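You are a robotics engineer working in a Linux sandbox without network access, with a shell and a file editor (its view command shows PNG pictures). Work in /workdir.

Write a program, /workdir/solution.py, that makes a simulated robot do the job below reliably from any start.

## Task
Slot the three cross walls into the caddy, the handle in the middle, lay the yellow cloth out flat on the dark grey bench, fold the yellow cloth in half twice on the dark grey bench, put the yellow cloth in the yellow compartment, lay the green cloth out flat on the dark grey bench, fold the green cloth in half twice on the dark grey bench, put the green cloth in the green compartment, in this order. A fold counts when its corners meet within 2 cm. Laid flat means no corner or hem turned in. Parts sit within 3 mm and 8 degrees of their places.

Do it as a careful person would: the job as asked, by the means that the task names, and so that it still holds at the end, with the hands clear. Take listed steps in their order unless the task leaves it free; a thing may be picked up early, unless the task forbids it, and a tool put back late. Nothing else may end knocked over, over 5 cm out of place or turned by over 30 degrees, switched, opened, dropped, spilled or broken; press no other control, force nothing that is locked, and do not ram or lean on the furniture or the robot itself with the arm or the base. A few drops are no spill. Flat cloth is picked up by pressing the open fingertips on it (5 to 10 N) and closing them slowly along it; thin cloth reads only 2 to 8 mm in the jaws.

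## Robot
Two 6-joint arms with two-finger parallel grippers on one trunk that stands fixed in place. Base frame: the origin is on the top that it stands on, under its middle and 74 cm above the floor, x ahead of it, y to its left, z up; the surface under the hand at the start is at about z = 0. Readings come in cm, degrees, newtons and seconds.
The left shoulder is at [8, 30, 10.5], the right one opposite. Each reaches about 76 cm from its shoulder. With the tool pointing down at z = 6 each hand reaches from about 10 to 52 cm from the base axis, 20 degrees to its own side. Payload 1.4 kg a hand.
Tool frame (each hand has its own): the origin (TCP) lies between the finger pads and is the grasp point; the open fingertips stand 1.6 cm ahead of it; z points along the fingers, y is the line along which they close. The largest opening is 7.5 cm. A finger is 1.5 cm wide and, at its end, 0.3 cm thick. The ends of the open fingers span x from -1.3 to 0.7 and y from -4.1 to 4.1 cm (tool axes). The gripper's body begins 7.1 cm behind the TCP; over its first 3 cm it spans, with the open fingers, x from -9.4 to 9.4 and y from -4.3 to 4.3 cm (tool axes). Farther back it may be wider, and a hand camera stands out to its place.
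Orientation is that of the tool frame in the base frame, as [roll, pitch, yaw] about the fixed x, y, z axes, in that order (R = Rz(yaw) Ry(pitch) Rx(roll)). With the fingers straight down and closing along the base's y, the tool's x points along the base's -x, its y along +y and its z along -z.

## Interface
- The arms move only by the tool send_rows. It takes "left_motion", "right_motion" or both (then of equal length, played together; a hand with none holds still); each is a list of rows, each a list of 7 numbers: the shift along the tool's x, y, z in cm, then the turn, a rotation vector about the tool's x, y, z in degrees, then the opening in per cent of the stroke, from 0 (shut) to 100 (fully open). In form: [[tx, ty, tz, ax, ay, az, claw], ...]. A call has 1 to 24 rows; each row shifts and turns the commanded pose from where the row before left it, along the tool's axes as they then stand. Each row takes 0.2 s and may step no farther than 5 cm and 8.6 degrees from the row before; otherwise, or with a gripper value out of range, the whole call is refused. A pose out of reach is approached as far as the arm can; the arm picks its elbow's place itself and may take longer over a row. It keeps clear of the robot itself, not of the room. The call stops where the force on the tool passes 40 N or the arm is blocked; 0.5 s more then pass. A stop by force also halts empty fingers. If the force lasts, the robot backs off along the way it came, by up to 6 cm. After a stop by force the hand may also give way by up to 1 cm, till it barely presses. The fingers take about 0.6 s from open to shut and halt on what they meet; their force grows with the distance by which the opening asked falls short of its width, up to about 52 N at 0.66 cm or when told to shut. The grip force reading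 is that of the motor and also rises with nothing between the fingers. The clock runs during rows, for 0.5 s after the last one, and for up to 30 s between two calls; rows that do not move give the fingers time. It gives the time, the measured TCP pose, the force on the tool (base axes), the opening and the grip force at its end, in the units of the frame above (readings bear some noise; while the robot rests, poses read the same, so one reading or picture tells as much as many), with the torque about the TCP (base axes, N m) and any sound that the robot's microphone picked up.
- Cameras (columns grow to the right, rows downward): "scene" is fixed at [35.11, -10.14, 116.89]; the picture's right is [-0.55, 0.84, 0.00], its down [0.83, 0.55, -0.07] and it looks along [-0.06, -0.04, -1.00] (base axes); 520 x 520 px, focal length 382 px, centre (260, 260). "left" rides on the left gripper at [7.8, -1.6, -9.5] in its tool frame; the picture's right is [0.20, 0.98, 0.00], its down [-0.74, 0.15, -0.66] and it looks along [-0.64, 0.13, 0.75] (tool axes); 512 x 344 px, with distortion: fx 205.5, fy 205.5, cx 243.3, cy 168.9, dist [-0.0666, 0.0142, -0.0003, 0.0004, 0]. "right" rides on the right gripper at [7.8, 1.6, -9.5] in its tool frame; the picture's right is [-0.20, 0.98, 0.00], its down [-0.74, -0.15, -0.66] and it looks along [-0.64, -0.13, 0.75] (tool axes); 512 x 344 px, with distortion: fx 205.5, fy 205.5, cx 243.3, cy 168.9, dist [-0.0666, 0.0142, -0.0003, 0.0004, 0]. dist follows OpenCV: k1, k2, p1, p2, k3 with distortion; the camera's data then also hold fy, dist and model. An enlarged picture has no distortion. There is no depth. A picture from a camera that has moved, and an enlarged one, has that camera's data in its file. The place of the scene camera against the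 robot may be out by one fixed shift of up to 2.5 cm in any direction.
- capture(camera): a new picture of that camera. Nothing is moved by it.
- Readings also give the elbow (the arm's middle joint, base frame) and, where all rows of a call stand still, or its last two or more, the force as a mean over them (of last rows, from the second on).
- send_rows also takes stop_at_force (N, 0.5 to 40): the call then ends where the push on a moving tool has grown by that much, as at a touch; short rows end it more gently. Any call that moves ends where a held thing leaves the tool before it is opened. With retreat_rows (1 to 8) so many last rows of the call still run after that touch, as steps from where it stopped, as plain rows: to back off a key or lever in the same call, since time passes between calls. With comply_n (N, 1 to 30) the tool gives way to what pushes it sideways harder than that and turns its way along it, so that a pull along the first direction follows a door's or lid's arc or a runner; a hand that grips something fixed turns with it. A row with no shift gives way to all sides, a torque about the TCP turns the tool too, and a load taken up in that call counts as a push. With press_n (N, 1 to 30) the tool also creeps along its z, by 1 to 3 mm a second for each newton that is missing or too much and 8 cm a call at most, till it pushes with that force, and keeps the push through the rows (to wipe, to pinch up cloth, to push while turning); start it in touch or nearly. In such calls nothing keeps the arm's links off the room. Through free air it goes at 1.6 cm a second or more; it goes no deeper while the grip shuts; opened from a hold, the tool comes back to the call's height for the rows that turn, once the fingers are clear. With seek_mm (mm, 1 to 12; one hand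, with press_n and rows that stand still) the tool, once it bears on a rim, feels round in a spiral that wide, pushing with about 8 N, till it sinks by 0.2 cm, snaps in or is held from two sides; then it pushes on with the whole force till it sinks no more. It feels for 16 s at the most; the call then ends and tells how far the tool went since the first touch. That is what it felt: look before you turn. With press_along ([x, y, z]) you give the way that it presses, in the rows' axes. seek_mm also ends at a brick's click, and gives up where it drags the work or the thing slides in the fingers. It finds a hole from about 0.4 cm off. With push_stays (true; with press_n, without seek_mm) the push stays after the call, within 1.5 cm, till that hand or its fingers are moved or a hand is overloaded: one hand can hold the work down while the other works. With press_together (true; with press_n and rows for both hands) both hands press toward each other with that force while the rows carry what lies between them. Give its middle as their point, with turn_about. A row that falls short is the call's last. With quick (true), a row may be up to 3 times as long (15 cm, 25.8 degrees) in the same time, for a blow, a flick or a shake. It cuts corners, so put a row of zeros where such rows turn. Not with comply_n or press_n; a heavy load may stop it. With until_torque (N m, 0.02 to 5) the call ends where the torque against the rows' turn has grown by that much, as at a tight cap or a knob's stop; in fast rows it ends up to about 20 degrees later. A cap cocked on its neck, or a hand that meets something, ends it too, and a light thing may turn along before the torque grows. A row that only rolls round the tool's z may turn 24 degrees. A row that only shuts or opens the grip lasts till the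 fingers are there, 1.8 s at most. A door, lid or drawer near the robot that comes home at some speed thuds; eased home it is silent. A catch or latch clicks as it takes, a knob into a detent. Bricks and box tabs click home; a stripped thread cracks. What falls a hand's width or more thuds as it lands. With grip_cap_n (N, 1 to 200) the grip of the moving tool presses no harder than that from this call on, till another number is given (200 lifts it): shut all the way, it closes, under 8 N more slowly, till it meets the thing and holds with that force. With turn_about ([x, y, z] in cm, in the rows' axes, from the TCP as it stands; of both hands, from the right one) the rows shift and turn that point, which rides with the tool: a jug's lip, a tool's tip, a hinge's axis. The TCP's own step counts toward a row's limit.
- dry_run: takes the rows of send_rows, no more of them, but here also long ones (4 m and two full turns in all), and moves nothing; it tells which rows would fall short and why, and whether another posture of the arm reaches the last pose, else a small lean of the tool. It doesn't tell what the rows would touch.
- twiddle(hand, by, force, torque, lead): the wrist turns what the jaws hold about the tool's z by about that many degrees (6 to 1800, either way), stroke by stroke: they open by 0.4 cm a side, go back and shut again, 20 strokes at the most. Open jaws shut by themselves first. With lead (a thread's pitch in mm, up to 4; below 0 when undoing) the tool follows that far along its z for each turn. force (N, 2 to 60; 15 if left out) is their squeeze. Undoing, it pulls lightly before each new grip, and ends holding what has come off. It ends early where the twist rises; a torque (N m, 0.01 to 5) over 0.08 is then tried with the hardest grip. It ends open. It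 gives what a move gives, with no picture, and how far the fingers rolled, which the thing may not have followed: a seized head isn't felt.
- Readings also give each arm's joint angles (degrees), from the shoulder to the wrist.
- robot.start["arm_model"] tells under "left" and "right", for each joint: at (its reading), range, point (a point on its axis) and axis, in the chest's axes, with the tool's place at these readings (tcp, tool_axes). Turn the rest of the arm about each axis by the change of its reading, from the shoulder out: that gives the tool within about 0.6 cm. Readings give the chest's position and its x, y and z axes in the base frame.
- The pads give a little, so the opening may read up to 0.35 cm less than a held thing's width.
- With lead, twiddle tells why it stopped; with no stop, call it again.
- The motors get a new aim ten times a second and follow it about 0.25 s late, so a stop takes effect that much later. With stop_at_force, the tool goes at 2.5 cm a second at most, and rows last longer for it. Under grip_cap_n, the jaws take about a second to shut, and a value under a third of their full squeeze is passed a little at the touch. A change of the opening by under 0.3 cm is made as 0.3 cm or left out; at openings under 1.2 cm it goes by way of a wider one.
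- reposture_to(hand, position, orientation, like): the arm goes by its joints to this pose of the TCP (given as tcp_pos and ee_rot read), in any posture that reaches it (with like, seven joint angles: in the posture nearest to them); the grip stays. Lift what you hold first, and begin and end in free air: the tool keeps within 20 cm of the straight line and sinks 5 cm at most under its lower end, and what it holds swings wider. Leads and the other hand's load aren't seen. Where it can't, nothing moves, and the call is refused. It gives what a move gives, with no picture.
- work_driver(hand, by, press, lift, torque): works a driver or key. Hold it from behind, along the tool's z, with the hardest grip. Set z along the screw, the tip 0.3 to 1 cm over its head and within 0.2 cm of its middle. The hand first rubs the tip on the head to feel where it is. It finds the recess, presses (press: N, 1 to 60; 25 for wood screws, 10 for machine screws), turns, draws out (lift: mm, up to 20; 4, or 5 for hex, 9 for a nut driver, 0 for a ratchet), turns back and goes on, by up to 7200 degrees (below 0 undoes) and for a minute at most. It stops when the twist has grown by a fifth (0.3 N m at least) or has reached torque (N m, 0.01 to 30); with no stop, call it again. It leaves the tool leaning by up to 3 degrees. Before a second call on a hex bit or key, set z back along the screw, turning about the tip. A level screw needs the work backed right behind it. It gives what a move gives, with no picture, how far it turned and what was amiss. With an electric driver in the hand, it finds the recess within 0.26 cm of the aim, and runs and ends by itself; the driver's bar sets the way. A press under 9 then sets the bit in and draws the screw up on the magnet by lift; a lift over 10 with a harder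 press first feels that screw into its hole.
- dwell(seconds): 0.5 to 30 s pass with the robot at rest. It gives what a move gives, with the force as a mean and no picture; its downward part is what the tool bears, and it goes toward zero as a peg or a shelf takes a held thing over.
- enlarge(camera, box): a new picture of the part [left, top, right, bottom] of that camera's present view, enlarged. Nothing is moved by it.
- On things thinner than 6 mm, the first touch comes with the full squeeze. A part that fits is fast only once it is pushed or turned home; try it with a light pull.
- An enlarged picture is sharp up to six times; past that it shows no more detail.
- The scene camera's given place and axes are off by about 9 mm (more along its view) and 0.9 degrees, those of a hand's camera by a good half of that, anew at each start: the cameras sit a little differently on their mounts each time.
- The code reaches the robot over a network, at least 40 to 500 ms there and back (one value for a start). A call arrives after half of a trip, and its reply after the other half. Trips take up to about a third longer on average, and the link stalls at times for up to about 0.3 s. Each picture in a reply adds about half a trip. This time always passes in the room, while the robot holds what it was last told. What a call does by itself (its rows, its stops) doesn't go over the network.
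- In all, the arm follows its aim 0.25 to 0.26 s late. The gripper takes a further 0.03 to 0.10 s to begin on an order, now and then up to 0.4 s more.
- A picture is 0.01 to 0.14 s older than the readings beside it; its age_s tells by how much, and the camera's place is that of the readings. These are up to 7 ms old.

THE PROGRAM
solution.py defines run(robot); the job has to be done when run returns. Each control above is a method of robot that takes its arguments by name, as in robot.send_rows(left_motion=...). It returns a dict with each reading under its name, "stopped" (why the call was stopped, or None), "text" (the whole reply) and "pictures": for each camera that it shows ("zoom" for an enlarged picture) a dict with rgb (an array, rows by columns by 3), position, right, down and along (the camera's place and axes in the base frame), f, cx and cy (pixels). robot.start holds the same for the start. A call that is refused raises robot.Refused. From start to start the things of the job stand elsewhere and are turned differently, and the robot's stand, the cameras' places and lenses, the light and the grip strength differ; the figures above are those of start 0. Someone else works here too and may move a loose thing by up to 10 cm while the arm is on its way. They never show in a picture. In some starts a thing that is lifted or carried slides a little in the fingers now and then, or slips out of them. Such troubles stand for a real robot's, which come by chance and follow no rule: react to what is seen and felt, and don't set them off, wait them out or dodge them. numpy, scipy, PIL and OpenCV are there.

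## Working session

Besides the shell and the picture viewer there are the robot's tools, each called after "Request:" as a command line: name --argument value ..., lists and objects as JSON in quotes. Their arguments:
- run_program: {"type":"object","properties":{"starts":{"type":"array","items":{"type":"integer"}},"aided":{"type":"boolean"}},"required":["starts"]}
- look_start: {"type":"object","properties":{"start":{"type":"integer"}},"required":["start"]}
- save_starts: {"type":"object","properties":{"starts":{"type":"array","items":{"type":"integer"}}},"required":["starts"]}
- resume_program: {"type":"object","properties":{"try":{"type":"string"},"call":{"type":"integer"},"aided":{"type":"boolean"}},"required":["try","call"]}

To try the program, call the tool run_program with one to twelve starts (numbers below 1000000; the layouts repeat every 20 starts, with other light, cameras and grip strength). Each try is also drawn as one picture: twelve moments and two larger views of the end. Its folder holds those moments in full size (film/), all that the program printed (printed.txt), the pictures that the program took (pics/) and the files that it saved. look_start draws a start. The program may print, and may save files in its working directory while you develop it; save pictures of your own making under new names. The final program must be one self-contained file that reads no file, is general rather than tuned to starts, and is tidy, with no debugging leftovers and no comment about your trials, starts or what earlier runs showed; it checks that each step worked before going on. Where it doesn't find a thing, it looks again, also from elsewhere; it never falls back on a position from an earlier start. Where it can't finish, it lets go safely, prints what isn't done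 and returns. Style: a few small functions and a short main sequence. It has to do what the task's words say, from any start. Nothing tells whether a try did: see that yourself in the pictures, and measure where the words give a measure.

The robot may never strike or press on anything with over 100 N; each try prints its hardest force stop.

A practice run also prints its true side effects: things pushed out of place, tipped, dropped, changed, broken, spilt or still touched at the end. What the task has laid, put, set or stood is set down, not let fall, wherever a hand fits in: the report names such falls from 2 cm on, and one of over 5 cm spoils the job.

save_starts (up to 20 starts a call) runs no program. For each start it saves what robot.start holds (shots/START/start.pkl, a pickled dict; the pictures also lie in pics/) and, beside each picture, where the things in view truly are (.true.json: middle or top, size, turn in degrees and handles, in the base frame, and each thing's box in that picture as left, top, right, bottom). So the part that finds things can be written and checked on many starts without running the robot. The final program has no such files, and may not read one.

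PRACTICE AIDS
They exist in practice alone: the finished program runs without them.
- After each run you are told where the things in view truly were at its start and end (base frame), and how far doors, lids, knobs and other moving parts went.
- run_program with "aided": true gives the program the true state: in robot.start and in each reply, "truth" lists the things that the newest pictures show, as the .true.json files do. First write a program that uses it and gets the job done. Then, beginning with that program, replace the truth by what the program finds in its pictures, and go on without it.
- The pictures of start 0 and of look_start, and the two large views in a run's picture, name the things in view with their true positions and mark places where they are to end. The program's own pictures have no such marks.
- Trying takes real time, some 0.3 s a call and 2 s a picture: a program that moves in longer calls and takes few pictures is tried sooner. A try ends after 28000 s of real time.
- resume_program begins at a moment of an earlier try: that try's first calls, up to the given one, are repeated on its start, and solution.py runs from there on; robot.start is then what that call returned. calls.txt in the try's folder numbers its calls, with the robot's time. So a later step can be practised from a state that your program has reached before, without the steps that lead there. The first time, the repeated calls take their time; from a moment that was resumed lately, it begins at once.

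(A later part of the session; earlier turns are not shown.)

```bash
cd /workdir; cat src/d_fit.py src/e_calibrate.py src/f_cell.py
```

```text
# ---------------------------------------------------------------- finding the plywood parts

BENCH, WOOD, LIT_WOOD, CUT, YELLOW, GREEN, HIDDEN = range(7)
COLOURS = np.array([[120, 117, 125], [140, 110, 55], [220, 180, 105], [62, 44, 38], [220, 178, 50], [85, 145, 85], [0, 0, 0.]])
CONTRAST = np.array([[.25, .25, .25], [1, -1, 0], [.5, .5, -1]]).T
PITCH = 18.8
SEEN = .17  # the share of its edges that a picture must show of a thing


class Body(Placed):
    """A thing made of boxes (x, y and z range, and what its x, y and z faces show)."""

    def __init__(self, boxes):
        self.boxes, (self.origin, self.axes) = boxes, ORIGIN
        spans = np.sort(np.array([box[:3] for box in boxes], float))
        self.low, self.high, self.faces = spans[..., 0], spans[..., 1], np.array([box[3] for box in boxes])

    def point(self, *local):
        return self.origin + self.axes @ np.array(local, float)

    def corners(self):
        return np.array([self.point(*p) for p in itertools.product(*zip(self.low.min(0), self.high.max(0)))])

    def gap(self, point):
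        local = (point - self.origin) @ self.axes
        return np.linalg.norm(local - np.clip(local, self.low, self.high), axis=1).min()

    def cast(self, origin, rays):
        """How far each ray goes to this body, and what it meets there."""
        start, rays = (origin - self.origin) @ self.axes, (rays @ self.axes)[:, None] + 1e-9
        a, b = (self.low - start) / rays, (self.high - start) / rays
        near = np.minimum(a, b)
        depth = np.where((near.max(-1) < np.maximum(a, b).min(-1)) & (near.max(-1) > 0), near.max(-1), np.inf)
        box, each = depth.argmin(1), np.arange(len(depth))
        return depth[each, box], self.faces[box, near[each, box].argmax(-1)]

    def edges(self, step):
        """Points along all box edges, and the edges' directions."""
        points, ways = [], []
        for low, high in zip(self.low, self.high):
            for k in range(3):
                count = int(round((high[k] - low[k]) / step))
                spans = [(low[i], high[i]) if high[i] - low[i] > .05 else (high[i],) for i in range(3)]
                spans[k] = low[k] + (np.arange(count) + .5) / max(count, 1) * (high[k] - low[k])
                grid = np.stack(np.meshgrid(*spans), -1).reshape(-1, 3)
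                points.append(grid)
                ways.append(np.tile(np.eye(3)[k], (len(grid), 1)))
        return self.origin + np.concatenate(points) @ self.axes.T, np.concatenate(ways) @ self.axes.T


UPRIGHT = (CUT, WOOD, CUT)
CADDY = Body([((-20.2, 20.2), (-9.2, 9.2), (0, .5), (CUT, WOOD, LIT_WOOD)),
              ((.35, 18.5), (-9.1, 9.1), (.5, .52), (YELLOW,) * 3), ((-18.5, -.35), (-9.1, 9.1), (.5, .52), (GREEN,) * 3)]
             + [(x, (side * 9.2, side * 9.7), z, UPRIGHT) for side in (-1, 1)
                for x, z in [((-20.2, 20.2), (0, 1.5))] + [((end * a, end * b), (1.5, 4)) for end in (-1, 1)
                                                           for a, b in ((.3, PITCH - .3), (PITCH + .3, 20.2))]])
END_WALL = Body([((-9.1, 9.1), (-.25, .25), (0, 1), UPRIGHT), ((-10.1, 10.1), (-.25, .25), (1, 3.5), UPRIGHT)])
HANDLE_WALL = Body(END_WALL.boxes + [((-3.45, 3.45), (-.25, .25), (5.3, 6.2), (HIDDEN, WOOD, CUT)),
                                     ((-4.2, 4.2), (-.25, .25), (3.5, 4.4), (HIDDEN, WOOD, CUT))]
                   + [((side * 2.6, side * 3.7), (-.25, .25), (4.4, 5.3), (HIDDEN, WOOD, HIDDEN)) for side in (-1, 1)])
REST = Body([((-5.6, 5.6), (-4.3, 4.3), (0, .5), (CUT, CUT, WOOD))]
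            + [((side * 4, side * 5.6), (-4.3, 4.3), (.5, 1.5), (WOOD, WOOD, WOOD)) for side in (-1, 1)])
PLACES = {-3.2: END_WALL, 0: HANDLE_WALL, 3.2: END_WALL}


def rest_with(places):
    """The rest with walls standing at these places across it."""
    return Body(REST.boxes + [(x, np.add(y, place), np.add(z, .5), faces)
                              for place in places for x, y, z, faces in PLACES[place].boxes])


def hand_of(arm):
    """The gripper, as something that hides what is behind it."""
    half = arm.width / 2
    return Body([((back, .9), (side * (half - .1), side * (half + thick)), z, (HIDDEN,) * 3) for side in (-1, 1)
                 for back, thick, z in ((-1.5, .9, (-2, .2)), (-2.2, 1.5, (-4.5, -2)), (-4, 2.6, (-9, -4.5)))]
                + [((-4.5, 1.5), (-5.5, 5.5), (-20, -8.5), (HIDDEN,) * 3)]).placed(*arm.pose)


def outline(view, body, others, step):
    """The edge points of `body` that show: points, pixels, normals in the picture and the change of colour there."""
    points, ways = body.edges(step)
    pixels = view.pixels(points)
    along = view.pixels(points + .05 * ways) - pixels
    normals = along[:, ::-1] * [1, -1] / (np.linalg.norm(along, axis=1, keepdims=True) + 1e-9)
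    depth = (points - view.origin) @ view.axes[:, 2]
    keep = view.holds(pixels, 3) & (depth > 2)
    points, pixels, normals, depth = points[keep], pixels[keep], normals[keep], depth[keep]
    seen, near = [], []
    for side in (-.3, .3):
        rays = view.rays(pixels + side * normals)
        ranges, faces = np.array([b.cast(view.origin, rays) for b in (body, *others)]).transpose(1, 0, 2)
        near.append(ranges.min(0))
        seen.append(np.where(np.isinf(near[-1]), BENCH, faces[ranges.argmin(0), np.arange(len(rays))]).astype(int))
    keep = (seen[0] != seen[1]) & (np.maximum(*seen) < HIDDEN) & (abs(np.minimum(*near) - depth) < .25)
    before, after = COLOURS[seen[0][keep]], COLOURS[seen[1][keep]]
    change = (after - before) @ CONTRAST / (before + after).mean(1, keepdims=True) * 2
    return points[keep], pixels[keep], normals[keep], change


def edge_strength(view, pixels, normals, change, offsets, blur):
    """How well the picture shows each expected edge at each offset along its normal."""
    image = view.rgb.astype(np.float32)
    spots = (pixels[:, None] + offsets[:, None] * normals[:, None]).astype(np.float32)
    profiles = cv2.remap(cv2.GaussianBlur(image, (0, 0), .5), spots[..., 0], spots[..., 1], cv2.INTER_CUBIC,
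                         borderMode=cv2.BORDER_REPLICATE)
    spacing = offsets[1] - offsets[0]
    light = ndimage.gaussian_filter1d(profiles.mean(-1), 6 * blur / spacing, axis=1) + 10
    slope = ndimage.gaussian_filter1d(profiles, blur / spacing, axis=1, order=1) @ CONTRAST / (light[..., None] * spacing)
    size = np.linalg.norm(change, axis=1)
    match = np.einsum('nlk,nk->nl', slope, change / size[:, None])
    match -= .5 * np.sqrt(np.maximum((slope ** 2).sum(-1) - match ** 2, 0))
    return np.tanh(np.maximum(match, 0) * 2.5 * (blur + 1) / size[:, None])


def freedoms(pivot, shifts=(), turns=()):
    """Ways in which a body may be off, one usual error each: rows of (turn in radians, shift of the base's origin)."""
    return np.array([np.r_[0, 0, 0, shift] for shift in shifts]
                    + [np.r_[np.radians(t), np.cross(pivot, np.radians(t))] for t in turns])


def fit(view, body, ways, others=(), step=.6):
    """Move `body` in the given ways till its edges lie on those in the picture; gives it and the share found."""
    rng, amounts, spread = np.random.default_rng(0), np.zeros(len(ways)), np.eye(len(ways))
    for blur in (5, 2.5, 1.2, .8, .8):
        points, pixels, normals, change = outline(view, body, others, step * (2 if blur > 2 else 1))
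        if len(points) < 12:
            return body, 0.
        motion = np.cross(ways[:, None, :3], points) + ways[:, None, 3:]
        slopes = ((view.pixels(points + .01 * motion) - pixels) * normals).sum(-1) / .01
        offsets = np.arange(-24, 24.1) * blur / 2
        strength, each = edge_strength(view, pixels, normals, change, offsets, blur), np.arange(len(points))
        move = np.zeros(len(ways))
        if blur > 1:
            wide = ndimage.gaussian_filter1d(strength, 1.5, axis=1)
            wide[:, [0, -1]] = 0
            spread = np.linalg.inv(np.eye(len(ways)) / 2 + slopes @ slopes.T / len(points) / (6 * blur) ** 2)
            for _ in range(10):
                tries = rng.multivariate_normal(move, spread, 500)
                score = wide[each, np.clip(np.rint(tries @ slopes * 2 / blur) + 24, 0, 48).astype(int)].mean(1)
                elite = tries[np.argsort(-score + .003 * ((tries + amounts) ** 2).sum(1))[:40]]
                move, spread = elite.mean(0), .8 * np.cov(elite.T) + .2 * spread
        for width in (2 * blur, 1.3 * blur, blur):
            pull = strength ** 3 * np.exp(-.5 * ((offsets - (move @ slopes)[:, None]) / (2 * width)) ** 2)
            peak = np.clip(pull.argmax(1), 3, 45)[:, None] + np.arange(-3, 4)
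            mass = strength[each[:, None], peak] ** 4 + 1e-12
            found = (mass * offsets[peak]).sum(1) / mass.sum(1)
            weight = np.minimum(strength[each, peak[:, 3]] * 2, 1) ** 2 / (1 + ((found - move @ slopes) / width) ** 2) ** 2
            information = (slopes * weight) @ slopes.T / (2 * blur ** 2)
            move = np.linalg.solve(information + np.eye(len(ways)), (slopes * weight) @ found / (2 * blur ** 2) - amounts)
        amounts += move
        twist = move @ ways
        rotation, middle = Rotation.from_rotvec(twist[:3]).as_matrix(), points.mean(0)
        body = body.placed(middle + np.cross(twist[:3], middle) + twist[3:] + rotation @ (body.origin - middle),
                           rotation @ body.axes)
    return body, float(weight.mean())


def on_bench(body, shift, turn_by, rise=0., tilt=0.):
    """The ways in which a thing that stands on the bench may seem to be off."""
    return freedoms(body.origin, np.diag([shift, shift, rise]), np.diag([tilt, tilt, turn_by]))


def upright(body):
    return body.placed(at(body.origin), turn(bearing(body.axes[:, 0]) * UP))


def tints(view):
    """How yellow, how green and how brown each pixel is, from 0 to 1."""
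    r, g, b = cv2.GaussianBlur(view.rgb.astype(np.float32), (0, 0), .7).transpose(2, 0, 1)
    warm, green = (np.minimum(r, g) - b) / (np.maximum(r, g) + 20), (g - np.maximum(r, b)) / (g + 20)
    return {'yellow': np.clip((warm - .2) / .12, 0, 1) * (r > .92 * g) * (g > .68 * r),
            'green': np.clip((green - .06) / .08, 0, 1),
            'brown': np.clip(((r - b) / (r + 20) - .1) / .1, 0, 1) * (r > g)}


def ground_grid(low, high, cell, z=0.):
    x, y = np.meshgrid(np.arange(low[0], high[0], cell), np.arange(low[1], high[1], cell), indexing='ij')
    return np.stack([x, y, np.full_like(x, z)], -1)


def within(local, half_x, half_y, middle_x=0.):
    return 1. * (abs(local[..., 0] - middle_x) < half_x) * (abs(local[..., 1]) < half_y)


def best_match(grid, maps, pattern, reach, angles):
    """The place, turn and score at which `pattern` (a weight for each map, from a thing's own x and y) fits best."""
    cell = grid[1, 0, 0] - grid[0, 0, 0]
    reach = round(reach / cell) * cell
    around, found = ground_grid((-reach, -reach), (reach + cell / 2,) * 2, cell), []
    for angle in angles:
        weights = pattern(around @ turn(angle * UP))
        score = sum(cv2.filter2D(np.float32(m), -1, np.float32(w), borderType=cv2.BORDER_CONSTANT) for m, w in zip(maps, weights))
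        spot = np.unravel_index(score.argmax(), score.shape)
        found.append((score[spot] / np.maximum(weights, 0).sum(), angle, spot))
    score, angle, spot = max(found)
    return at(grid[spot]), angle, score


def spot_caddy(view):
    """The caddy's rough place, from its two coloured floors."""
    def pattern(local):
        ring = within(local, 25, 14.5) - within(local, 21.5, 11)
        return [within(local, 9, 9, side * PITCH / 2) - ring for side in (1, -1)]

    grid, tint = ground_grid((-15, -45), (65, 45), 1, .5), tints(view)
    place, angle, score = best_match(grid, [view.sample(grid, tint[c]) for c in ('yellow', 'green')], pattern, 29, range(0, 360, 6))
    return CADDY.placed(place, turn(angle * UP)) if score > .4 else None


def spot_rest(view, caddy, walls):
    """The rest, in which walls stand at these places, or None."""
    def pattern(local):
        def footprint(extra):
            return np.max([within(local, 5.6 + extra, 4.3 + extra)]
                          + [within(local - y * Y, 10.1 + extra, .7 + extra) for y in walls], 0)
        return [footprint(0) - .7 * (footprint(4) - footprint(1.5))]

    grid, tint = ground_grid((-15, -60), (60, 15), .5, 1.5), tints(view)
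    cloth = ndimage.binary_dilation(ndimage.binary_opening(view.sample(grid, tint['yellow']) > .5, np.ones((19, 19))), iterations=12)
    brown = view.sample(grid, tint['brown']) * ~cloth * (1 - within((grid - caddy.origin) @ caddy.axes, 21, 10.5))
    for _ in range(4):
        place, angle, _ = best_match(grid, [brown], pattern, 17, range(-90, 90, 5))
        rest = rest_with(walls).placed(place, turn(angle * UP))
        rest, share = fit(view, rest, on_bench(rest, 1, 5), [caddy])
        if share > SEEN:
            return rest
        brown *= np.linalg.norm(grid - place, axis=-1) > 9
    return None


# ---------------------------------------------------------------- measuring the robot's own errors

FINGER_ENDS = np.array([[.5, -3.95, 0], [.5, 3.95, 0]])
USUAL_ERROR = np.array([.3, .25, .3, 2.2, 2, 2.5, .8, .8, .25, .5, .35, .5, .35, .35, .35])


def finger_apex(image, guess):
    """The pixel of the dark fingertip that stands up near `guess` in a grey picture, or None."""
    scale, reach = 4, 30
    patch = cv2.warpAffine(image, np.c_[scale * np.eye(2), scale * (reach - guess)], (2 * scale * reach,) * 2, flags=cv2.INTER_CUBIC)
    patch = cv2.GaussianBlur(patch, (0, 0), 2)
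    dark, light = np.percentile(patch[-60:], 12), np.percentile(patch[:120], 30)
    for _ in range(2):
        labels, count = ndimage.label(patch < (dark + light) / 2)
        rows, columns = np.nonzero(labels == 1 + np.argmax(np.bincount(labels[-1], minlength=count + 2)[1:]))
        if len(rows) < 500 or rows.min() < 20 or light < 1.2 * dark:
            return None
        top, middle = rows.min(), int(columns[rows < rows.min() + 5].mean())
        light = np.median(patch[top - 16:top - 8, max(middle - 10, 0):middle + 10])
    apex = np.array([columns[rows < top + 5].mean(), top]) / scale + guess - reach
    return apex if dist(apex, guess) < 24 else None


def fingertips(arm, views):
    """The pixels of the open fingertips; blending the pictures evens out what lies behind them."""
    greys = np.float32([view.rgb.max(-1) for view in (arm.eye, *views)])
    found = [[apex for image in (greys.max(0), greys.mean(0), greys[0]) if (apex := finger_apex(image, guess)) is not None]
             for guess in arm.eye.pixels(FINGER_ENDS)]
    if not all(found):
        raise Lost(f'the {arm.name} camera does not show the fingertips')
    return np.array([np.median(apexes, axis=0) for apexes in found])


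class Sighting:
    """Where one hand picture shows the caddy."""

    def __init__(self, arm, view, caddy):
        self.arm, self.view, view = arm, view, mounted(arm, view)
        body, self.share = fit(view, caddy, freedoms(view.origin, 1.8 * np.eye(3), 3 * np.eye(3)), [hand_of(arm)])
        self.seen = carried(body.pose, view.pose, ORIGIN)

    def misfit(self, caddy):
        """How far the picture is from what the arm's errors and the caddy's place predict, in usual errors."""
        pose = self.arm.true(reading_of(self.arm, self.view))
        tip, axes = carried(pose, carried(self.seen, ORIGIN, mounted(self.arm, self.view).pose), caddy.pose)
        return np.r_[(tip - pose[0]) / .15, turn_of(axes @ pose[1].T) / .3] * (self.share > .25)


def solve_errors(arms, sightings, caddy):
    """Set the arms' errors to those that explain the sightings best; gives the caddy and each sighting's misfit."""
    tips = {arm: fingertips(arm, [s.view for s in sightings if s.arm is arm]) for arm in arms}

    def apply(x):
        for arm, error in zip(arms, x[3:].reshape(len(arms), -1)):
            arm.error = error * USUAL_ERROR
        return caddy.placed(caddy.origin + at(x), turn(x[2] * UP) @ caddy.axes)

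    def misfits(x):
        body = apply(x)
        off = np.concatenate([s.misfit(body) for s in sightings]
                             + [np.ravel(true_eye(arm).pixels(FINGER_ENDS) - tips[arm]) / .4 for arm in arms])
        return np.r_[off / (1 + (off / 2) ** 2) ** .25, x[:3] / 5, x[3:]]

    caddy = apply(optimize.least_squares(misfits, np.zeros(3 + 15 * len(arms)), ftol=1e-4).x)
    return caddy, [abs(s.misfit(caddy)).max() if s.share > .25 else np.inf for s in sightings]


class Cell:
    """The robot and what it knows of the things on the bench."""

    def __init__(self, robot):
        self.robot = robot
        self.arms = self.left, self.right = Arm(robot, 'left'), Arm(robot, 'right')
        self.scene = self.given = View(robot.start['pictures']['scene'])
        self.caddy = self.rest = self.watched = None  # watched: the caddy as the left camera sees it
        self.waiting, self.slotted = list(PLACES), []  # the walls in the rest and in the caddy

    def overhead(self, points=None):
        """A new picture from the scene camera, enlarged round the points."""
        view = capture(self.robot, 'scene') if points is None else enlarge(self.robot, 'scene', self.scene, points)
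        return view.carried(self.given.pose, self.scene.pose)

    def stand_aside(self, right=-65., left=-5., radius=25.):
        """Draw the hands in toward these bearings from their bases."""
        drive({arm: arm.route(*arm.reaching(at(arm.base + radius * heading(angle), 14), (5, 0, 0)), 13)
               for arm, angle in zip(self.arms, (left, right))})

    def slot(self, index, flip=0):
        """The wall for a slot (-1, 0 or 1) at its place."""
        wall = END_WALL if index else HANDLE_WALL
        return wall.placed(self.caddy.point(index * PITCH, 0, .5), self.caddy.axes @ turn((90 + flip) * UP))

    def screens(self):
        """What may hide a thing from a camera."""
        return [hand_of(arm) for arm in self.arms] + [self.slot(index) for index in self.slotted]

    def locate(self, view, body, others=(), shift=1., turn_by=2.5):
        """The thing on the bench where this picture shows it."""
        found, share = fit(view, body, on_bench(body, shift, turn_by, .25, .4), [*self.screens(), *others])
        note(f'   locate share {share:.2f} moved {found.origin - body.origin} {turn_of(found.axes @ body.axes.T)}')  # dev
        keep(view, [found], self.screens() + list(others))  # dev
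        if share < SEEN:
            raise Lost('a part is not where it was')
        return found

    def search(self, what, spot):
        """What `spot` finds in a scene picture, with the arms out of the way here or there."""
        for right, left in ((-65, -5), (-100, 30), (10, -5)):
            self.stand_aside(right, left)
            found = spot(self.overhead())
            if found is not None:
                return found
        raise Trouble(f'{what} was not found')

    def find_caddy(self):
        rough = self.search('the caddy', spot_caddy)
        self.caddy = upright(self.locate(self.overhead(rough.corners()), rough, turn_by=4))

    def find_rest(self):
        self.rest = self.search('the wall rest', lambda view: spot_rest(view, self.caddy, self.waiting))

    def persist(self, step, *what):
        """Do a step; if it fails, lift the hands, look anew where things are and try again."""
        for _ in range(2):
            try:
                return step(self, *what)
            except (Trouble, self.robot.Refused) as trouble:
                note('RETRY', step.__name__, repr(trouble))  # dev
                self.lift_hands()
                self.find_caddy()
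                self.find_rest()
        return step(self, *what)

    def let_go(self):
        """Set down what the hands still hold, open them and lift them."""
        for arm in self.arms:
            arm.anchor()
            if arm.opening == 0 and arm.width > HELD:
                with contextlib.suppress(Trouble):
                    arm.move((at(arm.aim[0], 1.5),), step=1, stop_at_force=10)
            with contextlib.suppress(Trouble):
                arm.move((None, None, max(arm.opening, 3)), grip=1)
        self.lift_hands()

    def lift_hands(self):
        for arm in self.arms:
            arm.anchor()
            arm.move((at(arm.aim[0], max(arm.aim[0][2], 12)),), step=1.5)


def survey(cell):
    """Measure, on the caddy, how far the arms and the cameras are off."""
    for attempt in range(3):
        rough = (attempt == 0 and spot_caddy(cell.scene)) or cell.search('the caddy', spot_caddy)
        rough, _ = fit(cell.overhead() if attempt else cell.scene, rough, on_bench(rough, 1.5, 3, 2, .6))
        seen, share = fit(cell.overhead(rough.corners()), rough, on_bench(rough, .4, 1, 1.5, .6))
        sightings = []
        for toward, lean in ((115, 15), (80, 40), (40, 10)):
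            drive({arm: arm.route(*viewpoint(arm, seen.edges(6)[0], lambda way: -abs(wrap(bearing(way) + arm.side * toward)) / 60,
                                             [lean]), 13) for arm in cell.arms})
            sightings += [Sighting(arm, capture(cell.robot, arm.name), upright(seen)) for arm in cell.arms]
        cell.caddy, misfits = solve_errors(cell.arms, sightings, upright(seen))
        note(f'survey share {share:.2f} {A(*[s.share for s in sightings])} misfits {A(*misfits)} caddy {cell.caddy.origin} {turn_of(cell.caddy.axes)[2]:.2f}')  # dev
        for arm in cell.arms:
            arm.aim = arm.pose
            note(f'   {arm.name} {arm.error}')  # dev
        if share > SEEN and sorted(misfits)[-2] < 4:
            cell.scene = cell.scene.carried(seen.pose, cell.caddy.pose)
            return
    raise Trouble('the cameras do not agree on the caddy')
```

```bash
cd /workdir; cat src/g_walls.py src/z_dev.py; cat e35.py; echo ------; cat e34.py | tail -50; echo -----; cat e32.py
```

```text
# ---------------------------------------------------------------- the walls

HOVER, WALL_OPENING, WALL_WIDTHS = 4.6, 2.6, (.25, .7)
BACK = -15.  # the hand keeps in front of this x, clear of the room's wall


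def holds_wall(arm):
    return arm.opening == 0 and WALL_WIDTHS[0] < arm.width < WALL_WIDTHS[1]


def plan_grasp(cell, wall, goal):
    """The cost, the hand's pose on the wall and the turns of wall and goal, for the best grasp that suits both; or None."""
    arm, found = cell.right, []
    spots = [(0, 0, 3.7), (2, 0, 3.7)] if wall.high[:, 2].max() > 4 else [(0, 0, 1.8)]
    for spot, lean, *flips in itertools.product(spots, range(0, 46, 3), (0, 180), (0, 180)):
        grasp = np.array(spot), tool(0, lean)
        ends = [(body.origin, body.axes @ turn(flip * UP)) for body, flip in zip((wall, goal), flips)]
        poses = [carried(grasp, ORIGIN, end) for end in ends]
        margin = min(arm.margin(*raised(pose, height)) for pose in poses for height in (0, HOVER + 1))
        lenses = [arm.eye.carried(ORIGIN, pose).origin for pose in poses]
        room = min(min(dist(lens, arm.base) - 9.8, cell.caddy.gap(lens) - 3) for lens in lenses)
        if margin > 4 and room > 0:
            found.append((lean + 30 * spot[0] + 10 * max(2 - room, 0) + max(18 - margin, 0), grasp, *flips))
    return min(found, key=lambda plan: plan[0], default=None)


def grip(arm, holder, pose, look_at, opening, widths):
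    """Close the fingers at `pose` on a part of `holder`, corrected by what `look_at` makes of the hand's picture."""
    arm.move(*arm.route(*raised(pose, HOVER), 12, opening))
    pose = carried(pose, holder.pose, look_at(look(arm)).pose)
    arm.move(*arm.route(*raised(pose, 2.5), 0)[-2:], step=2)
    arm.move(pose, step=1.3)
    settle(arm, tries=1)
    log(arm, 'before grip')  # dev
    arm.move((None, None, 0), (None, None, 0), grip=1.5)
    log(arm, 'gripped')  # dev
    if not widths[0] < arm.width < widths[1]:
        arm.move((None, None, opening), ())
        raise Lost('the fingers missed')
    return pose


def watch_slot(cell, goal):
    """Bring the left camera to where it sees the slot from the side, and find the caddy in its picture."""
    arm, corners = cell.left, np.r_[goal.corners(), goal.corners() + 7 * UP]
    arm.move(*arm.route(*viewpoint(arm, corners, lambda way: 2 * min(abs(way @ goal.axes[:, 1]), .7), clear=13), 13, 0))
    cell.watched = cell.caddy
    for points, off in ((None, .6), (np.r_[corners + 5 * X, corners - 5 * X], .15)):
        view = look(arm, points)
        cell.watched, share = fit(view, cell.watched, freedoms(view.origin, off * np.eye(3), 2 * off * np.eye(3)), cell.screens())
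        note(f'   watch share {share:.2f} {cell.watched.origin - cell.caddy.origin} {turn_of(cell.watched.axes @ cell.caddy.axes.T)}')  # dev
        keep(view, [cell.watched], cell.screens())  # dev


def sight_wall(cell, wall, caddy, doubt=1.):
    """The wall, which is in or over the caddy, where the left camera shows it along its length and in height."""
    corners = np.r_[wall.corners() + doubt * UP, wall.corners() * [1, 1, 0]]
    view = look(cell.left, np.r_[corners + 4 * X, corners - 4 * X])
    others = [wall.carried(caddy.pose, cell.watched.pose), *cell.screens()]
    fits = [fit(view, cell.watched, on_bench(cell.watched, off, off), others) for off in (.04, .4)]
    cell.watched, caddy_share = fits[fits[1][1] > 1.15 * fits[0][1]]
    keep(view, [cell.watched], others)  # dev
    view = view.carried(cell.watched.pose, caddy.pose)
    along, across, up = wall.axes.T
    ways = freedoms(cell.right.pose[0], [.6 * doubt * along, .03 * across, .4 * doubt * up], [2.5 * doubt * across, .2 * up])
    found, share, pivot = wall, 0., (cell.right.pose[0], np.eye(3))
    for tilt in (0, -3, 3, -7, 7, -11, 11):
        if abs(tilt) < 4 or share < 1.5 * SEEN:
            tilted = wall.carried(pivot, (pivot[0], turn(tilt * doubt * across)))
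            found, share = max((found, share), fit(view, tilted, ways, [caddy, *cell.screens()]), key=lambda each: each[1])
            note(f'    tilt {tilt} share {share:.2f}')  # dev
    note(f'   shares {fits[0][1]:.2f} {fits[1][1]:.2f} {share:.2f} moved {(found.origin - wall.origin) @ wall.axes} {turn_of(wall.axes.T @ found.axes)}')  # dev
    keep(view, [found], [caddy] + cell.screens())  # dev
    if share < SEEN:
        raise Lost('the wall is not to be seen')
    return found


def in_plane(wall, goal):
    """The wall, put in the plane of its slot."""
    tip, axes = carried(wall.pose, goal.pose, ORIGIN)
    return wall.placed(*carried((tip * [1, 0, 1], turn(turn_of(axes) * Y)), ORIGIN, goal.pose))


def offset_of(wall, goal):
    """How far the wall's worse end is from its goal along its length, across it and in height."""
    return np.abs([(wall.point(end, 0, 0) - goal.point(end, 0, 0)) @ goal.axes for end in (-10, 10)]).max(0)


def level_wall(cell, wall, gripped):
    """Press a wall that has tilted in the fingers on a free part of the bench, till it sits level again."""
    def room(stand):
        return min(body.gap(stand.point(x, 0, 2)) for body in (cell.caddy, cell.rest) for x in range(-18, 13, 3))

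    arm, level = cell.right, wall.placed(gripped.axes @ (wall.origin @ wall.axes), gripped.axes)
    stands = [level.placed(at(arm.base + 32 * heading(angle)), turn(angle * UP)) for angle in range(30, -31, -5)]
    pose = carried(ORIGIN, level.pose, max(stands, key=lambda stand: min(room(stand), 6)).pose)
    note('  levelling', pose[0])  # dev
    arm.move(*arm.route(*raised(pose, 7), pose[0][2] + 11), step=2.5, spin=5)
    arm.move(pose, step=.7)
    bear([arm], PRESS)
    log(arm, 'levelled')  # dev
    bear([arm], 0)
    return level


def align_wall(cell, wall, goal):
    """Bring the held wall right over its slot; gives the wall in the hand's axes and the caddy as the hand sees it."""
    arm = cell.right
    for attempt in range(5):
        caddy, pose = cell.locate(look(arm), cell.caddy, [wall.carried(ORIGIN, arm.pose)]), arm.pose
        if attempt == 1:
            wall = sight_wall(cell, wall.carried(ORIGIN, pose), caddy).carried(pose, ORIGIN)
        held, over = wall.carried(ORIGIN, pose), goal.placed(*raised(goal.carried(cell.caddy.pose, caddy.pose).pose, HOVER))
        note(f'  align off {offset_of(held, over)} true {true_wall(cell, goal)}')  # dev
        if attempt and (offset_of(held, over) < (.25, .2, .6)).all():
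            break
        arm.move(carried(pose, held.pose, over.pose), step=1.5, spin=3)
        settle(arm, within=.1, tries=2)
    return wall, caddy


def enter_slot(cell, wall, seat, caddy, drift, twist):
    """Lower the held wall, swaying it across the slot's mouth; tells whether both its ends went in."""
    arm, across = cell.right, seat.axes[:, 1]
    tip, axes = carried(ORIGIN, wall.pose, seat.pose)
    arm.move((tip + 2 * UP - drift * across, axes), step=.5)
    log(arm, 'mouth')  # dev
    sways = (1.9, 1, 1), (1.8, -1, -1), (1.7, 1, -1), (1.6, -1, 1), (1.3, 0, 0), (.9, 0, 0)
    arm.move(*[(tip + height * UP + (.45 * sway - drift) * across, turn(twist * swing * UP) @ axes)
               for height, sway, swing in sways], step=.4)
    log(arm, 'half down')  # dev
    if arm.pose[0][2] > tip[2] + 2.1:
        return False
    seen = sight_wall(cell, in_plane(wall.carried(ORIGIN, arm.pose), seat), caddy)
    note(f'  half off {offset_of(seen, seat)} {(seen.origin - seat.origin) @ seat.axes} true {true_wall(cell, seat)}')  # dev
    return offset_of(seen, seat)[2] < 2.1


def sink_wall(cell, wall, goal, seat):
    """Let the wall sink in its slots; while one end stays up, shift it toward the other. Tells whether it is home."""
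    arm = cell.right
    for _ in range(4):
        arm.move((None, None, WALL_OPENING), (), raised(carried(ORIGIN, wall.pose, seat.pose), .4), grip=1)
        caddy = cell.locate(look(arm), cell.caddy, [seat])
        seat = goal.carried(cell.caddy.pose, caddy.pose)
        seen = sight_wall(cell, seat.placed(*raised(seat.pose, .4)), caddy, 1.2)
        back, front = (seen.point(end, 0, 0)[2] - seat.origin[2] for end in (-9, 9))
        note(f'  sunk {back:.2f} {front:.2f} {(seen.origin - seat.origin) @ seat.axes} true {true_wall(cell, seat)}')  # dev
        if max(back, front) < .5:
            return True
        arm.move(raised(carried(ORIGIN, wall.pose, seat.pose), .4))
        arm.move((None, None, 0), (), grip=1.5)
        arm.move((arm.aim[0] + .8 * np.sign(back - front) * seat.axes[:, 0],), (), step=.2)
    return False


def seat_wall(cell, gripped, index, flip):
    """Bring a wall (given in the hand's axes, as it was gripped) home in its slot."""
    arm, goal, wall, drift = cell.right, cell.slot(index, flip), gripped, 0.
    watch_slot(cell, goal)
    tip, axes = carried(ORIGIN, wall.pose, goal.pose)
    arm.move(*arm.route(tip + (HOVER + 3) * UP, axes, tip[2] + 10), step=2.5, spin=5)
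    if not holds_wall(arm):
        arm.move((tip + HOVER * UP, None, WALL_OPENING))
        if sink_wall(cell, wall, goal, goal.carried(cell.caddy.pose, cell.locate(look(arm), cell.caddy, [goal]).pose)):
            return
        arm.move((tip + (HOVER + 1) * UP,), step=1)
    for attempt in range(9):
        wall = sight_wall(cell, wall.carried(ORIGIN, arm.pose), cell.caddy, 2.5).carried(arm.pose, ORIGIN)
        if np.linalg.norm(turn_of(gripped.axes.T @ wall.axes)) > 6.5:
            wall = level_wall(cell, wall, gripped)
            tip, axes = carried(ORIGIN, wall.pose, goal.pose)
            arm.move(*arm.route(tip + (HOVER + 3) * UP, axes, tip[2] + 10), step=2.5, spin=5)
            continue
        wall, caddy = align_wall(cell, wall, goal)
        seat = goal.carried(cell.caddy.pose, caddy.pose)
        if enter_slot(cell, wall, seat, caddy, drift, min(2 * attempt, 2.5)) and sink_wall(cell, wall, goal, seat):
            return
        held = wall.carried(ORIGIN, arm.pose)
        seat = goal.carried(cell.caddy.pose, cell.locate(look(arm), cell.caddy, [held]).pose)
        drift = np.clip(drift + .6 * (held.origin - seat.origin) @ seat.axes[:, 1], -.6, .6)
        note(f'  stuck drift {drift:.2f} true {true_wall(cell, goal)}')  # dev
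        tip, axes = carried(ORIGIN, wall.pose, seat.pose)
        arm.move((tip + 2 * UP, axes), (tip + (HOVER + 1) * UP,), step=1)
    raise Trouble('a wall does not go down in its slot')


def choose_wall(cell, index):
    """The place in the rest of a wall for this slot, and the plan for it; an awkward rest is set straight first."""
    for attempt in range(2):
        plans = {place: plan for place in cell.waiting if bool(place) == bool(index)
                 if (plan := plan_grasp(cell, PLACES[place].placed(cell.rest.point(0, place, .5), cell.rest.axes), cell.slot(index)))}
        if plans:
            return min(plans.items(), key=lambda item: item[1][0])
        if attempt or not index:
            raise Trouble('no grasp suits both the rest and the slot')
        place = at([30, cell.caddy.origin[1] - 25])
        move_rest(cell, place, [angle for angle in range(0, 360, 20)
                                if plan_grasp(cell, END_WALL.placed(place + .5 * UP, turn(angle * UP)), cell.slot(index))])


def take_wall(cell, index):
    """Lift a wall for this slot out of the rest; gives it in the hand's axes, and the turn that it is to have in the slot."""
    arm = cell.right
    place, (_, grasp, turned, flip) = choose_wall(cell, index)
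    note(f'== slot {index} place {place} grasp {grasp[0]} lean {np.degrees(np.arcsin(grasp[1][0, 2])):.0f}')  # dev
    start = cell.rest.point(0, place, .5), cell.rest.axes @ turn(turned * UP)
    pose = grip(arm, cell.rest, carried(grasp, ORIGIN, start), lambda view: cell.locate(view, cell.rest, [cell.caddy]),
                WALL_OPENING, WALL_WIDTHS)
    arm.move(raised(pose, HOVER), step=1.5)
    cell.waiting.remove(place)
    cell.rest = rest_with(cell.waiting).placed(*cell.rest.pose)
    return PLACES[place].carried(grasp, ORIGIN), flip


def slot_wall(cell, index):
    """Take a wall from the rest and put it in this slot."""
    wall, flip = cell.persist(take_wall, index)
    cell.persist(seat_wall, wall, index, flip)
    cell.right.move(raised(cell.right.aim, 6), step=2)
    cell.slotted.append(index)
    note(f'  released {true_wall(cell, cell.slot(index))}')  # dev


def move_rest(cell, place, angles=range(0, 360, 15)):
    """Carry the rest, by one of its rails, to this place and one of these angles."""
    arm, rest, found = cell.right, cell.rest, []
    for rail, yaw, lean, goal in itertools.product((-4.8, 4.8), (-90, 90), (0, 10, 20), [turn(a * UP) for a in angles]):
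        grasp = np.array([rail, 0, .75]), tool(yaw, lean)
        poses = [carried(grasp, ORIGIN, end) for end in (rest.pose, (place, goal))]
        margin = min(arm.margin(*pose) for pose in poses)
        room = min(min(dist(pose[0], arm.base) - 6, dist(arm.eye.carried(ORIGIN, pose).origin, arm.base)) for pose in poses)
        rolls = [arm.attitude(*pose)[2] for pose in poses]
        back = min(tip[0] - abs(axes[0]) @ [9.4, 4.3, 0] for tip, axes in poses)
        found.append((min(margin, 6) + min(room, 14) + 3 * min(back - BACK, 0) - lean / 10 - np.ptp(rolls) / 90, len(found), *poses))
    _, _, start, end = max(found)
    note(f'== move rest {start[0]} {arm.attitude(*start)} -> {end[0]} {arm.attitude(*end)}')  # dev
    pose = grip(arm, rest, start, lambda view: cell.locate(view, rest, [cell.caddy]), 3.6, (1.2, 2))
    try:
        arm.move(*arm.route(*raised(end, 1), 2.6), step=2, spin=4)
        arm.move(raised(end, -.1), step=.8)
    finally:
        cell.rest = upright(rest.carried(start, arm.pose))
        arm.move((at(arm.aim[0], end[0][2] - .1),), (None, None, 3.6), (None, None, 3.6), (at(arm.aim[0], 6.7),), step=2, grip=1)
        cell.rest = upright(cell.locate(look(arm), cell.rest, [cell.caddy]))
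import time, pickle, builtins, traceback
np.set_printoptions(precision=2, suppress=True, linewidth=200)
T0=time.time(); DEV={'n':0,'truth':{},'t':0,'calls':0}
def note(*a): builtins.print(*a,file=open('log.txt','a'))
def A(*v): return np.array(v,float)
class Spy:
    def __init__(s,robot): s.r=robot; s.start=robot.start; s.Refused=robot.Refused; s.see(robot.start)
    def see(s,r):
        if r.get('truth') is not None and r.get('pictures'):
            DEV['truth']=r['truth']
            for t in r['truth']:
                if t['name'] in ('cloth caddy','wall rest'):
                    now=np.r_[t['centre'][:2],t['yaw']]; old=DEV.setdefault(t['name'],now)
                    if dist(now,old)>.45 or abs(wrap(now[2]-old[2]))>1.5: note('   SHIFT',t['name'],old,now,'call',DEV['calls']); DEV[t['name']]=now
        DEV['t']=r.get('t',DEV['t'])
    def __getattr__(s,k):
        def f(**kw):
            DEV['calls']+=1
            r=getattr(s.r,k)(**kw); s.see(r)
            if r.get('stopped'): note('   STOP',DEV['calls'],str(r['stopped'])[:150])
            if 'out of reach' in r.get('text',''): note('   TEXT',DEV['calls'],[l[:500] for l in r['text'].split('\n') if 'reach' in l])
            return r
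        return f
def log(a,what=''):
    p,R=a.pose
    note(f"  {what} {a.name[0]} t={DEV['t']} c={DEV['calls']} real={time.time()-T0:.0f} tip={p} d={p-a.aim[0]} dR={turn_of(R@a.aim[1].T).round(1)} F={a.read('wrist_force')} w={a.width}")
def things(name): return [t for t in DEV['truth'] if t['name']==name]
def true_wall(cell,goal):
    W=things('end wall')+things('handle wall'); C=things('cloth caddy')
    if not W or not C: return None
    w=min(W,key=lambda t:dist(t['centre'],goal.origin)); c=C[0]; R=turn(wrap(c['yaw']-90,180)*UP)
    d=(A(*w['centre'])-at(c['centre']))@R; d[0]=wrap(d[0],PITCH); d[2]-=.5+w['size'][2]/2
    return f"{d} yaw {wrap(w['yaw']-c['yaw'],180):.0f} tilt {w['tilt']} z {w['foot_top_z']} caddy {c['centre'][:2]} {c['yaw']}"
def keep_image(im,tag=''):
    DEV['n']+=1; cv2.imwrite(f"k{DEV['n']:03d}_{DEV['calls']}{tag}.jpg",np.ascontiguousarray(im[...,::-1]))
def keep(v,bodies,others=()):
    im=v.rgb.copy()
    for b in bodies:
        for u in outline(v,b,list(others),.4)[1]:
            x,y=u.round().astype(int); im[y,x]=(255,0,255)
    keep_image(im)
def safe(f,*a,**k):
    try: return f(*a,**k)
    except Trouble as e: note('   TROUBLE',e)
def true_cloth(cell,colour,patch=None):
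    T=things(colour+' cloth'); C=things('cloth caddy') or [DEV.get('cad')]
    if not T: return 'unseen'
    c=DEV['cad']=C[0]; t=T[0]
    P=np.array([carried((A(*p),np.eye(3)),(at(c['centre']),turn(wrap(c['yaw']-90,180)*UP)),cell.caddy.pose)[0] for p in t['own_corners']])
    D=sorted(np.linalg.norm(a-b) for a,b in itertools.combinations(P,2))
    s=f"TRUE open {t['lies_open']} top {t['top_z']} d {A(*D).round(1)} corners {' '.join(str(p.round(1)) for p in P)}"
    if patch is not None and D[0]>20: s+=f" err {A(*[min(dist(p,q) for p in P) for q in patch.corners]).round(1)}"
    return s
PAR={}
def keep_patch(v,patch,marks=None):
    DEV['view']=v; g=ground_grid(patch.origin-22,patch.origin+22,.11)[::-1,::-1]; im=v.sample(g)
    if marks is None and patch.size.max()<18: cv2.imwrite(f"p{DEV['n']+1:03d}.png",v.sample(patch.origin+ground_grid((-10,-10),(10,10),.07,.5)@patch.axes.T)[...,::-1])
    for c in patch.corners if marks is None else marks: cv2.circle(im,tuple(int(x) for x in ((g[0,0]-c)[1::-1]/.11)),3,(255,0,255),1)
    keep_image(im,'c' if marks is None else 'n')
class _P(pickle.Pickler):
    def persistent_id(s,o):
        if isinstance(o,type) and globals().get(o.__name__) is o: return o.__name__
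        if isinstance(o,Spy): return 'ROBOT'
def _new(c): return c.__new__(c)
class _P2(_P):
    def reducer_override(s,o):
        if not isinstance(o,type) and globals().get(type(o).__name__) is type(o): return (object.__new__,(type(o),),o.__dict__)
        return NotImplemented
def mark(cell,name,**extra):
    note(f"## {name} call {DEV['calls']+DEV.get('base',0)} t={DEV['t']}")
    with open(f'cp_{name}.pkl','wb') as f: _P2(f).dump((cell,extra,DEV['calls']+DEV.get('base',0),DEV.get('cad')))
def restore(robot,run,name):
    spy=Spy(robot)
    class U(pickle.Unpickler):
        def persistent_load(s,k): return spy if k=='ROBOT' else globals()[k]
    import glob
    cell,extra,DEV['base'],DEV['cad']=U(open(f'/workdir/runs/{run}/cp_{name}.pkl','rb')).load()
    for a in cell.arms: a.__dict__.setdefault('push',0.)
    DEV["cell"]=cell; return cell,extra
def true_corners(cell,colour):
    T=things(colour+' cloth'); C=things('cloth caddy') or [DEV.get('cad')]
    if not T: return None
    c=DEV['cad']=C[0]
    return np.array([carried((A(*p),np.eye(3)),(at(c['centre']),turn(wrap(c['yaw']-90,180)*UP)),cell.caddy.pose)[0] for p in T[0]['own_corners']])
def zoom(arm,tag):
    p=arm.pose[0]; keep_image(look(arm,np.array([p+A(x,y,z) for x in (-7,7) for y in (-4,4) for z in (-3,3)])).rgb,tag)
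def tr(tag,arms=(),close=False):
    import json
    frame=DEV['F']
    cell=DEV['cell']; colour=DEV['colour']
    for a in arms:
        if close and len(arms)>1: zoom(a,tag[:2]+a.name[0])
        else: keep_image(look(a).rgb,tag[:2]+a.name[0])
    if not things(colour+' cloth') or (not arms and tag in ('ironed',)): cell.overhead()
    P=true_corners(cell,colour)
    if P is None: return note('  ',tag,'unseen')
    T=turn(frame[1]*UP); P=(P-at(frame[0]))@T
    D=sorted(np.linalg.norm(a-b) for a,b in itertools.combinations(P,2))
    note(f"   {tag:8s} w {A(*[a.width for a in cell.arms])} d {A(*D).round(1)} P {' '.join(str(p.round(1)) for p in P)}")
    d=dict(tag=tag,stage=DEV.get('stage'),colour=colour,par=dict(PAR),n=DEV['n'],P=P,tips=[(a.pose[0]-at(frame[0]))@T for a in cell.arms],w=[a.width for a in cell.arms],top=things(colour+' cloth')[0]['top_z'])
    open('rec.jsonl','a').write(json.dumps(d,default=lambda o:np.round(o,2).tolist())+'\n')
def resume(robot,runs):
    import glob,re
    t=robot.start['t']; c=[]
    for r in runs:
        for f in glob.glob(f'/workdir/runs/{r}_start*/log.txt'):
            for m in re.finditer(r'^## (\S+) call (\d+) t=(\S+)',open(f).read(),re.M): c.append((abs(float(m[3])-t),f.split('/')[-2],m[1]))
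    _,run,name=min(c); note('resumed',run,name,t,_)
    cell,extra=restore(robot,run,name); DEV['colour']='green' if 'green' in name else 'yellow'
    return cell,extra,run,name
def run(robot):
    cell=DEV['cell']=Cell(Spy(robot))
    rng=np.random.default_rng(int(robot.start['pictures']['scene']['rgb'].astype(int).sum()))
    pick=lambda *v: v[rng.integers(len(v))]
    def stage(name,**par): DEV['stage']=name; PAR.clear(); PAR.update(par); note('PAR',name,par)
    try:
        survey(cell); cell.find_rest()
        for index in (0,1,-1): slot_wall(cell,index)
        cell.persist(move_rest,A(-10,-40.7,0))
        for colour in ('yellow','green'):
            DEV['colour']=colour; mark(cell,colour)
            try:
                stage('flat',gap=.8); p=lay_flat(cell,colour); mark(cell,colour+'flat',p=p)
                stage('once',opening=pick(4.6,5.2),bias=pick(-.15,.1)); p,ok=fold_once(cell,colour,p); mark(cell,colour+'once',p=p); note('OK once',ok)
                toward=pick(0,180,180,-90,-90)
                stage('twice',depth=4.3,inset=4,beyond=1.7,force=11,gap=.7,stack=pick(0,.15),toward=toward); p,ok=fold_twice(cell,colour,p); mark(cell,colour+'twice',p=p); note('OK twice',ok)
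                stage('in',depth=pick(4.6,6.4),force=13,side=0,gap=1.,stack=pick(.25,.5),toward=toward); put_in(cell,colour,p); mark(cell,colour+'in')
            except Trouble as e:
                note('TROUBLE',e,traceback.format_exc()); cell.let_go(); break
    except Exception: note(traceback.format_exc())
------
def run(robot):
    cell=DEV['cell']=Cell(Spy(robot))
    rng=np.random.default_rng(int(robot.start['pictures']['scene']['rgb'].astype(int).sum()))
    pick=lambda *v: v[rng.integers(len(v))]
    def stage(name,**par): DEV['stage']=name; PAR.clear(); PAR.update(par); note('PAR',name,par)
    try:
        survey(cell); cell.find_rest()
        for index in (0,1,-1): mark(cell,f'wall{index}'); slot_wall(cell,index)
        cell.home=cell.rest.pose; mark(cell,'rest')
        cell.persist(move_rest,A(-10,-40.7,0))
        redos=1
        for colour in ('yellow','green'):
            DEV['colour']=colour; mark(cell,colour)
            while True:
              try:
                stage('flat',lead=0,gap=.8); p=lay_flat(cell,colour); mark(cell,colour+'flat',p=p)
                stage('once',lead=0); p,ok=fold_once(cell,colour,p); mark(cell,colour+'once',p=p); note('OK once',ok)
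                if not ok and redos: redos-=1; continue
                stage('twice',lead=pick(-.2,.15),depth=4.3,inset=pick(3.6,4.4),beyond=1.9,force=pick(8,13),gap=.7); p,ok=fold_twice(cell,colour,p); mark(cell,colour+'twice',p=p); note('OK twice',ok)
                if not ok and redos: redos-=1; continue
                stage('in',lead=pick(-.4,0),depth=6.4,force=pick(12,18),side=pick(0,1.5),gap=1.1); put_in(cell,colour,p); mark(cell,colour+'in')
              except Trouble as e:
                note('TROUBLE',e,traceback.format_exc()); cell.let_go()
                if redos: redos-=1; continue
                if colour=='yellow': slide(cell,see_cloth(cell,colour,A(30,-22,0)),A(42,-62,0))
              break
        cell.persist(move_rest,at(cell.home[0]),[bearing(cell.home[1][:,0])]); cell.stand_aside()
    except Exception: note(traceback.format_exc())
-----


def counter():
    n=int(open('/workdir/v/counter').read()); open('/workdir/v/counter','w').write(str(n+1)); return n
def finish(cell,arm,held,middle,yaw,axes,end):
    way=heading(yaw+90)
    path = along({arm: (middle, axes)}, way, (-14, 11, 10), (end-7.5, 11, 10), (end-3.5, 6.2, 5), (end, 2.3, 0))
    haul({arm: [raised(held[arm], 2), *path[arm][:2]]}, step=1.2, spin=4)
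    DEV['F'] = (middle, yaw + 90); tr('hung', [arm]); keep_image(cell.overhead(cell.caddy.corners()-[0,8,0]).rgb,'h')
    haul({arm: path[arm][2:]}, step=1.2, spin=4)
    tr('laid', [arm])
    drive(along({arm: (middle, axes)}, way, (end + .3, 3, 0, 2.4)), grip=.8)
    arm.move(raised(arm.aim, 9), step=1.5)
    cell.stand_aside(); keep_image(cell.overhead(cell.caddy.corners()).rgb, 'e'); tr('done')
def ridge_in(cell,colour,patch,middle,yaw):
    arm=cell.right; DEV['F'] = (patch.origin, patch.angle)
    spot=(patch.origin+(patch.size[0]/2-PAR['inset'])*patch.axes[:,0]+PAR.get('side',0)*patch.axes[:,1]+.2*UP, tool(patch.angle))
    arm.move(*arm.route(*raised(spot,6),10,PAR['opening'])); tr('before',[arm])
    held=pinch({arm:spot},0*X,PAR['opening']); tr('pinched',[arm])
    finish(cell,arm,held,middle+PAR.get('side',0)*heading(yaw+180),yaw,tool(yaw+90),7.3-PAR['inset'])
def hem_in(cell,colour,patch,middle,yaw):
    arm, depth = cell.right, PAR['depth']; DEV['F'] = (patch.origin, patch.angle)
    held = take_hems(cell, colour, {arm: (patch.corners[0], tool(patch.angle - 90))}, -patch.axes[:, 0],
                     dist(*patch.corners[[0, 3]]) / 2-PAR.get('side',0), depth, depth + 1.1)
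    finish(cell,arm,held,middle+PAR.get('side',0)*heading(yaw+180),yaw,tool(yaw),7.3-depth+.6)
VARIANTS=[(hem_in,dict(lead=.3,depth=6.3,force=18,side=-3)),(hem_in,dict(lead=.6,depth=6.5,force=24,side=-1.8))]
def run(robot):
    cell,ex,run_,name=resume(robot,[f'{i:03d}' for i in range(62,200)])
    colour=DEV['colour']; DEV['stage']='in'
    try:
        if 'ready' not in name:
            patch=ex['p']; cell.find_caddy()
            middle, yaw = cell.caddy.point((1 if colour == 'yellow' else -1) * PITCH / 2, 0, 0), wrap(bearing(cell.caddy.axes[:, 0]), 180)
            place = np.maximum(middle - 22.5 * heading(yaw + 90), [cell.right.base[0] + 12.5, -99, 0])
            patch = bring(cell, colour, patch, place, yaw + 90)
            ex=dict(patch=patch,middle=middle,yaw=yaw); mark(cell,colour+'ready',**ex)
        f,par=VARIANTS[counter()]; PAR.update(par); note('PAR',f.__name__,par)
        f(cell,colour,**ex)
    except Exception: note(traceback.format_exc())
```

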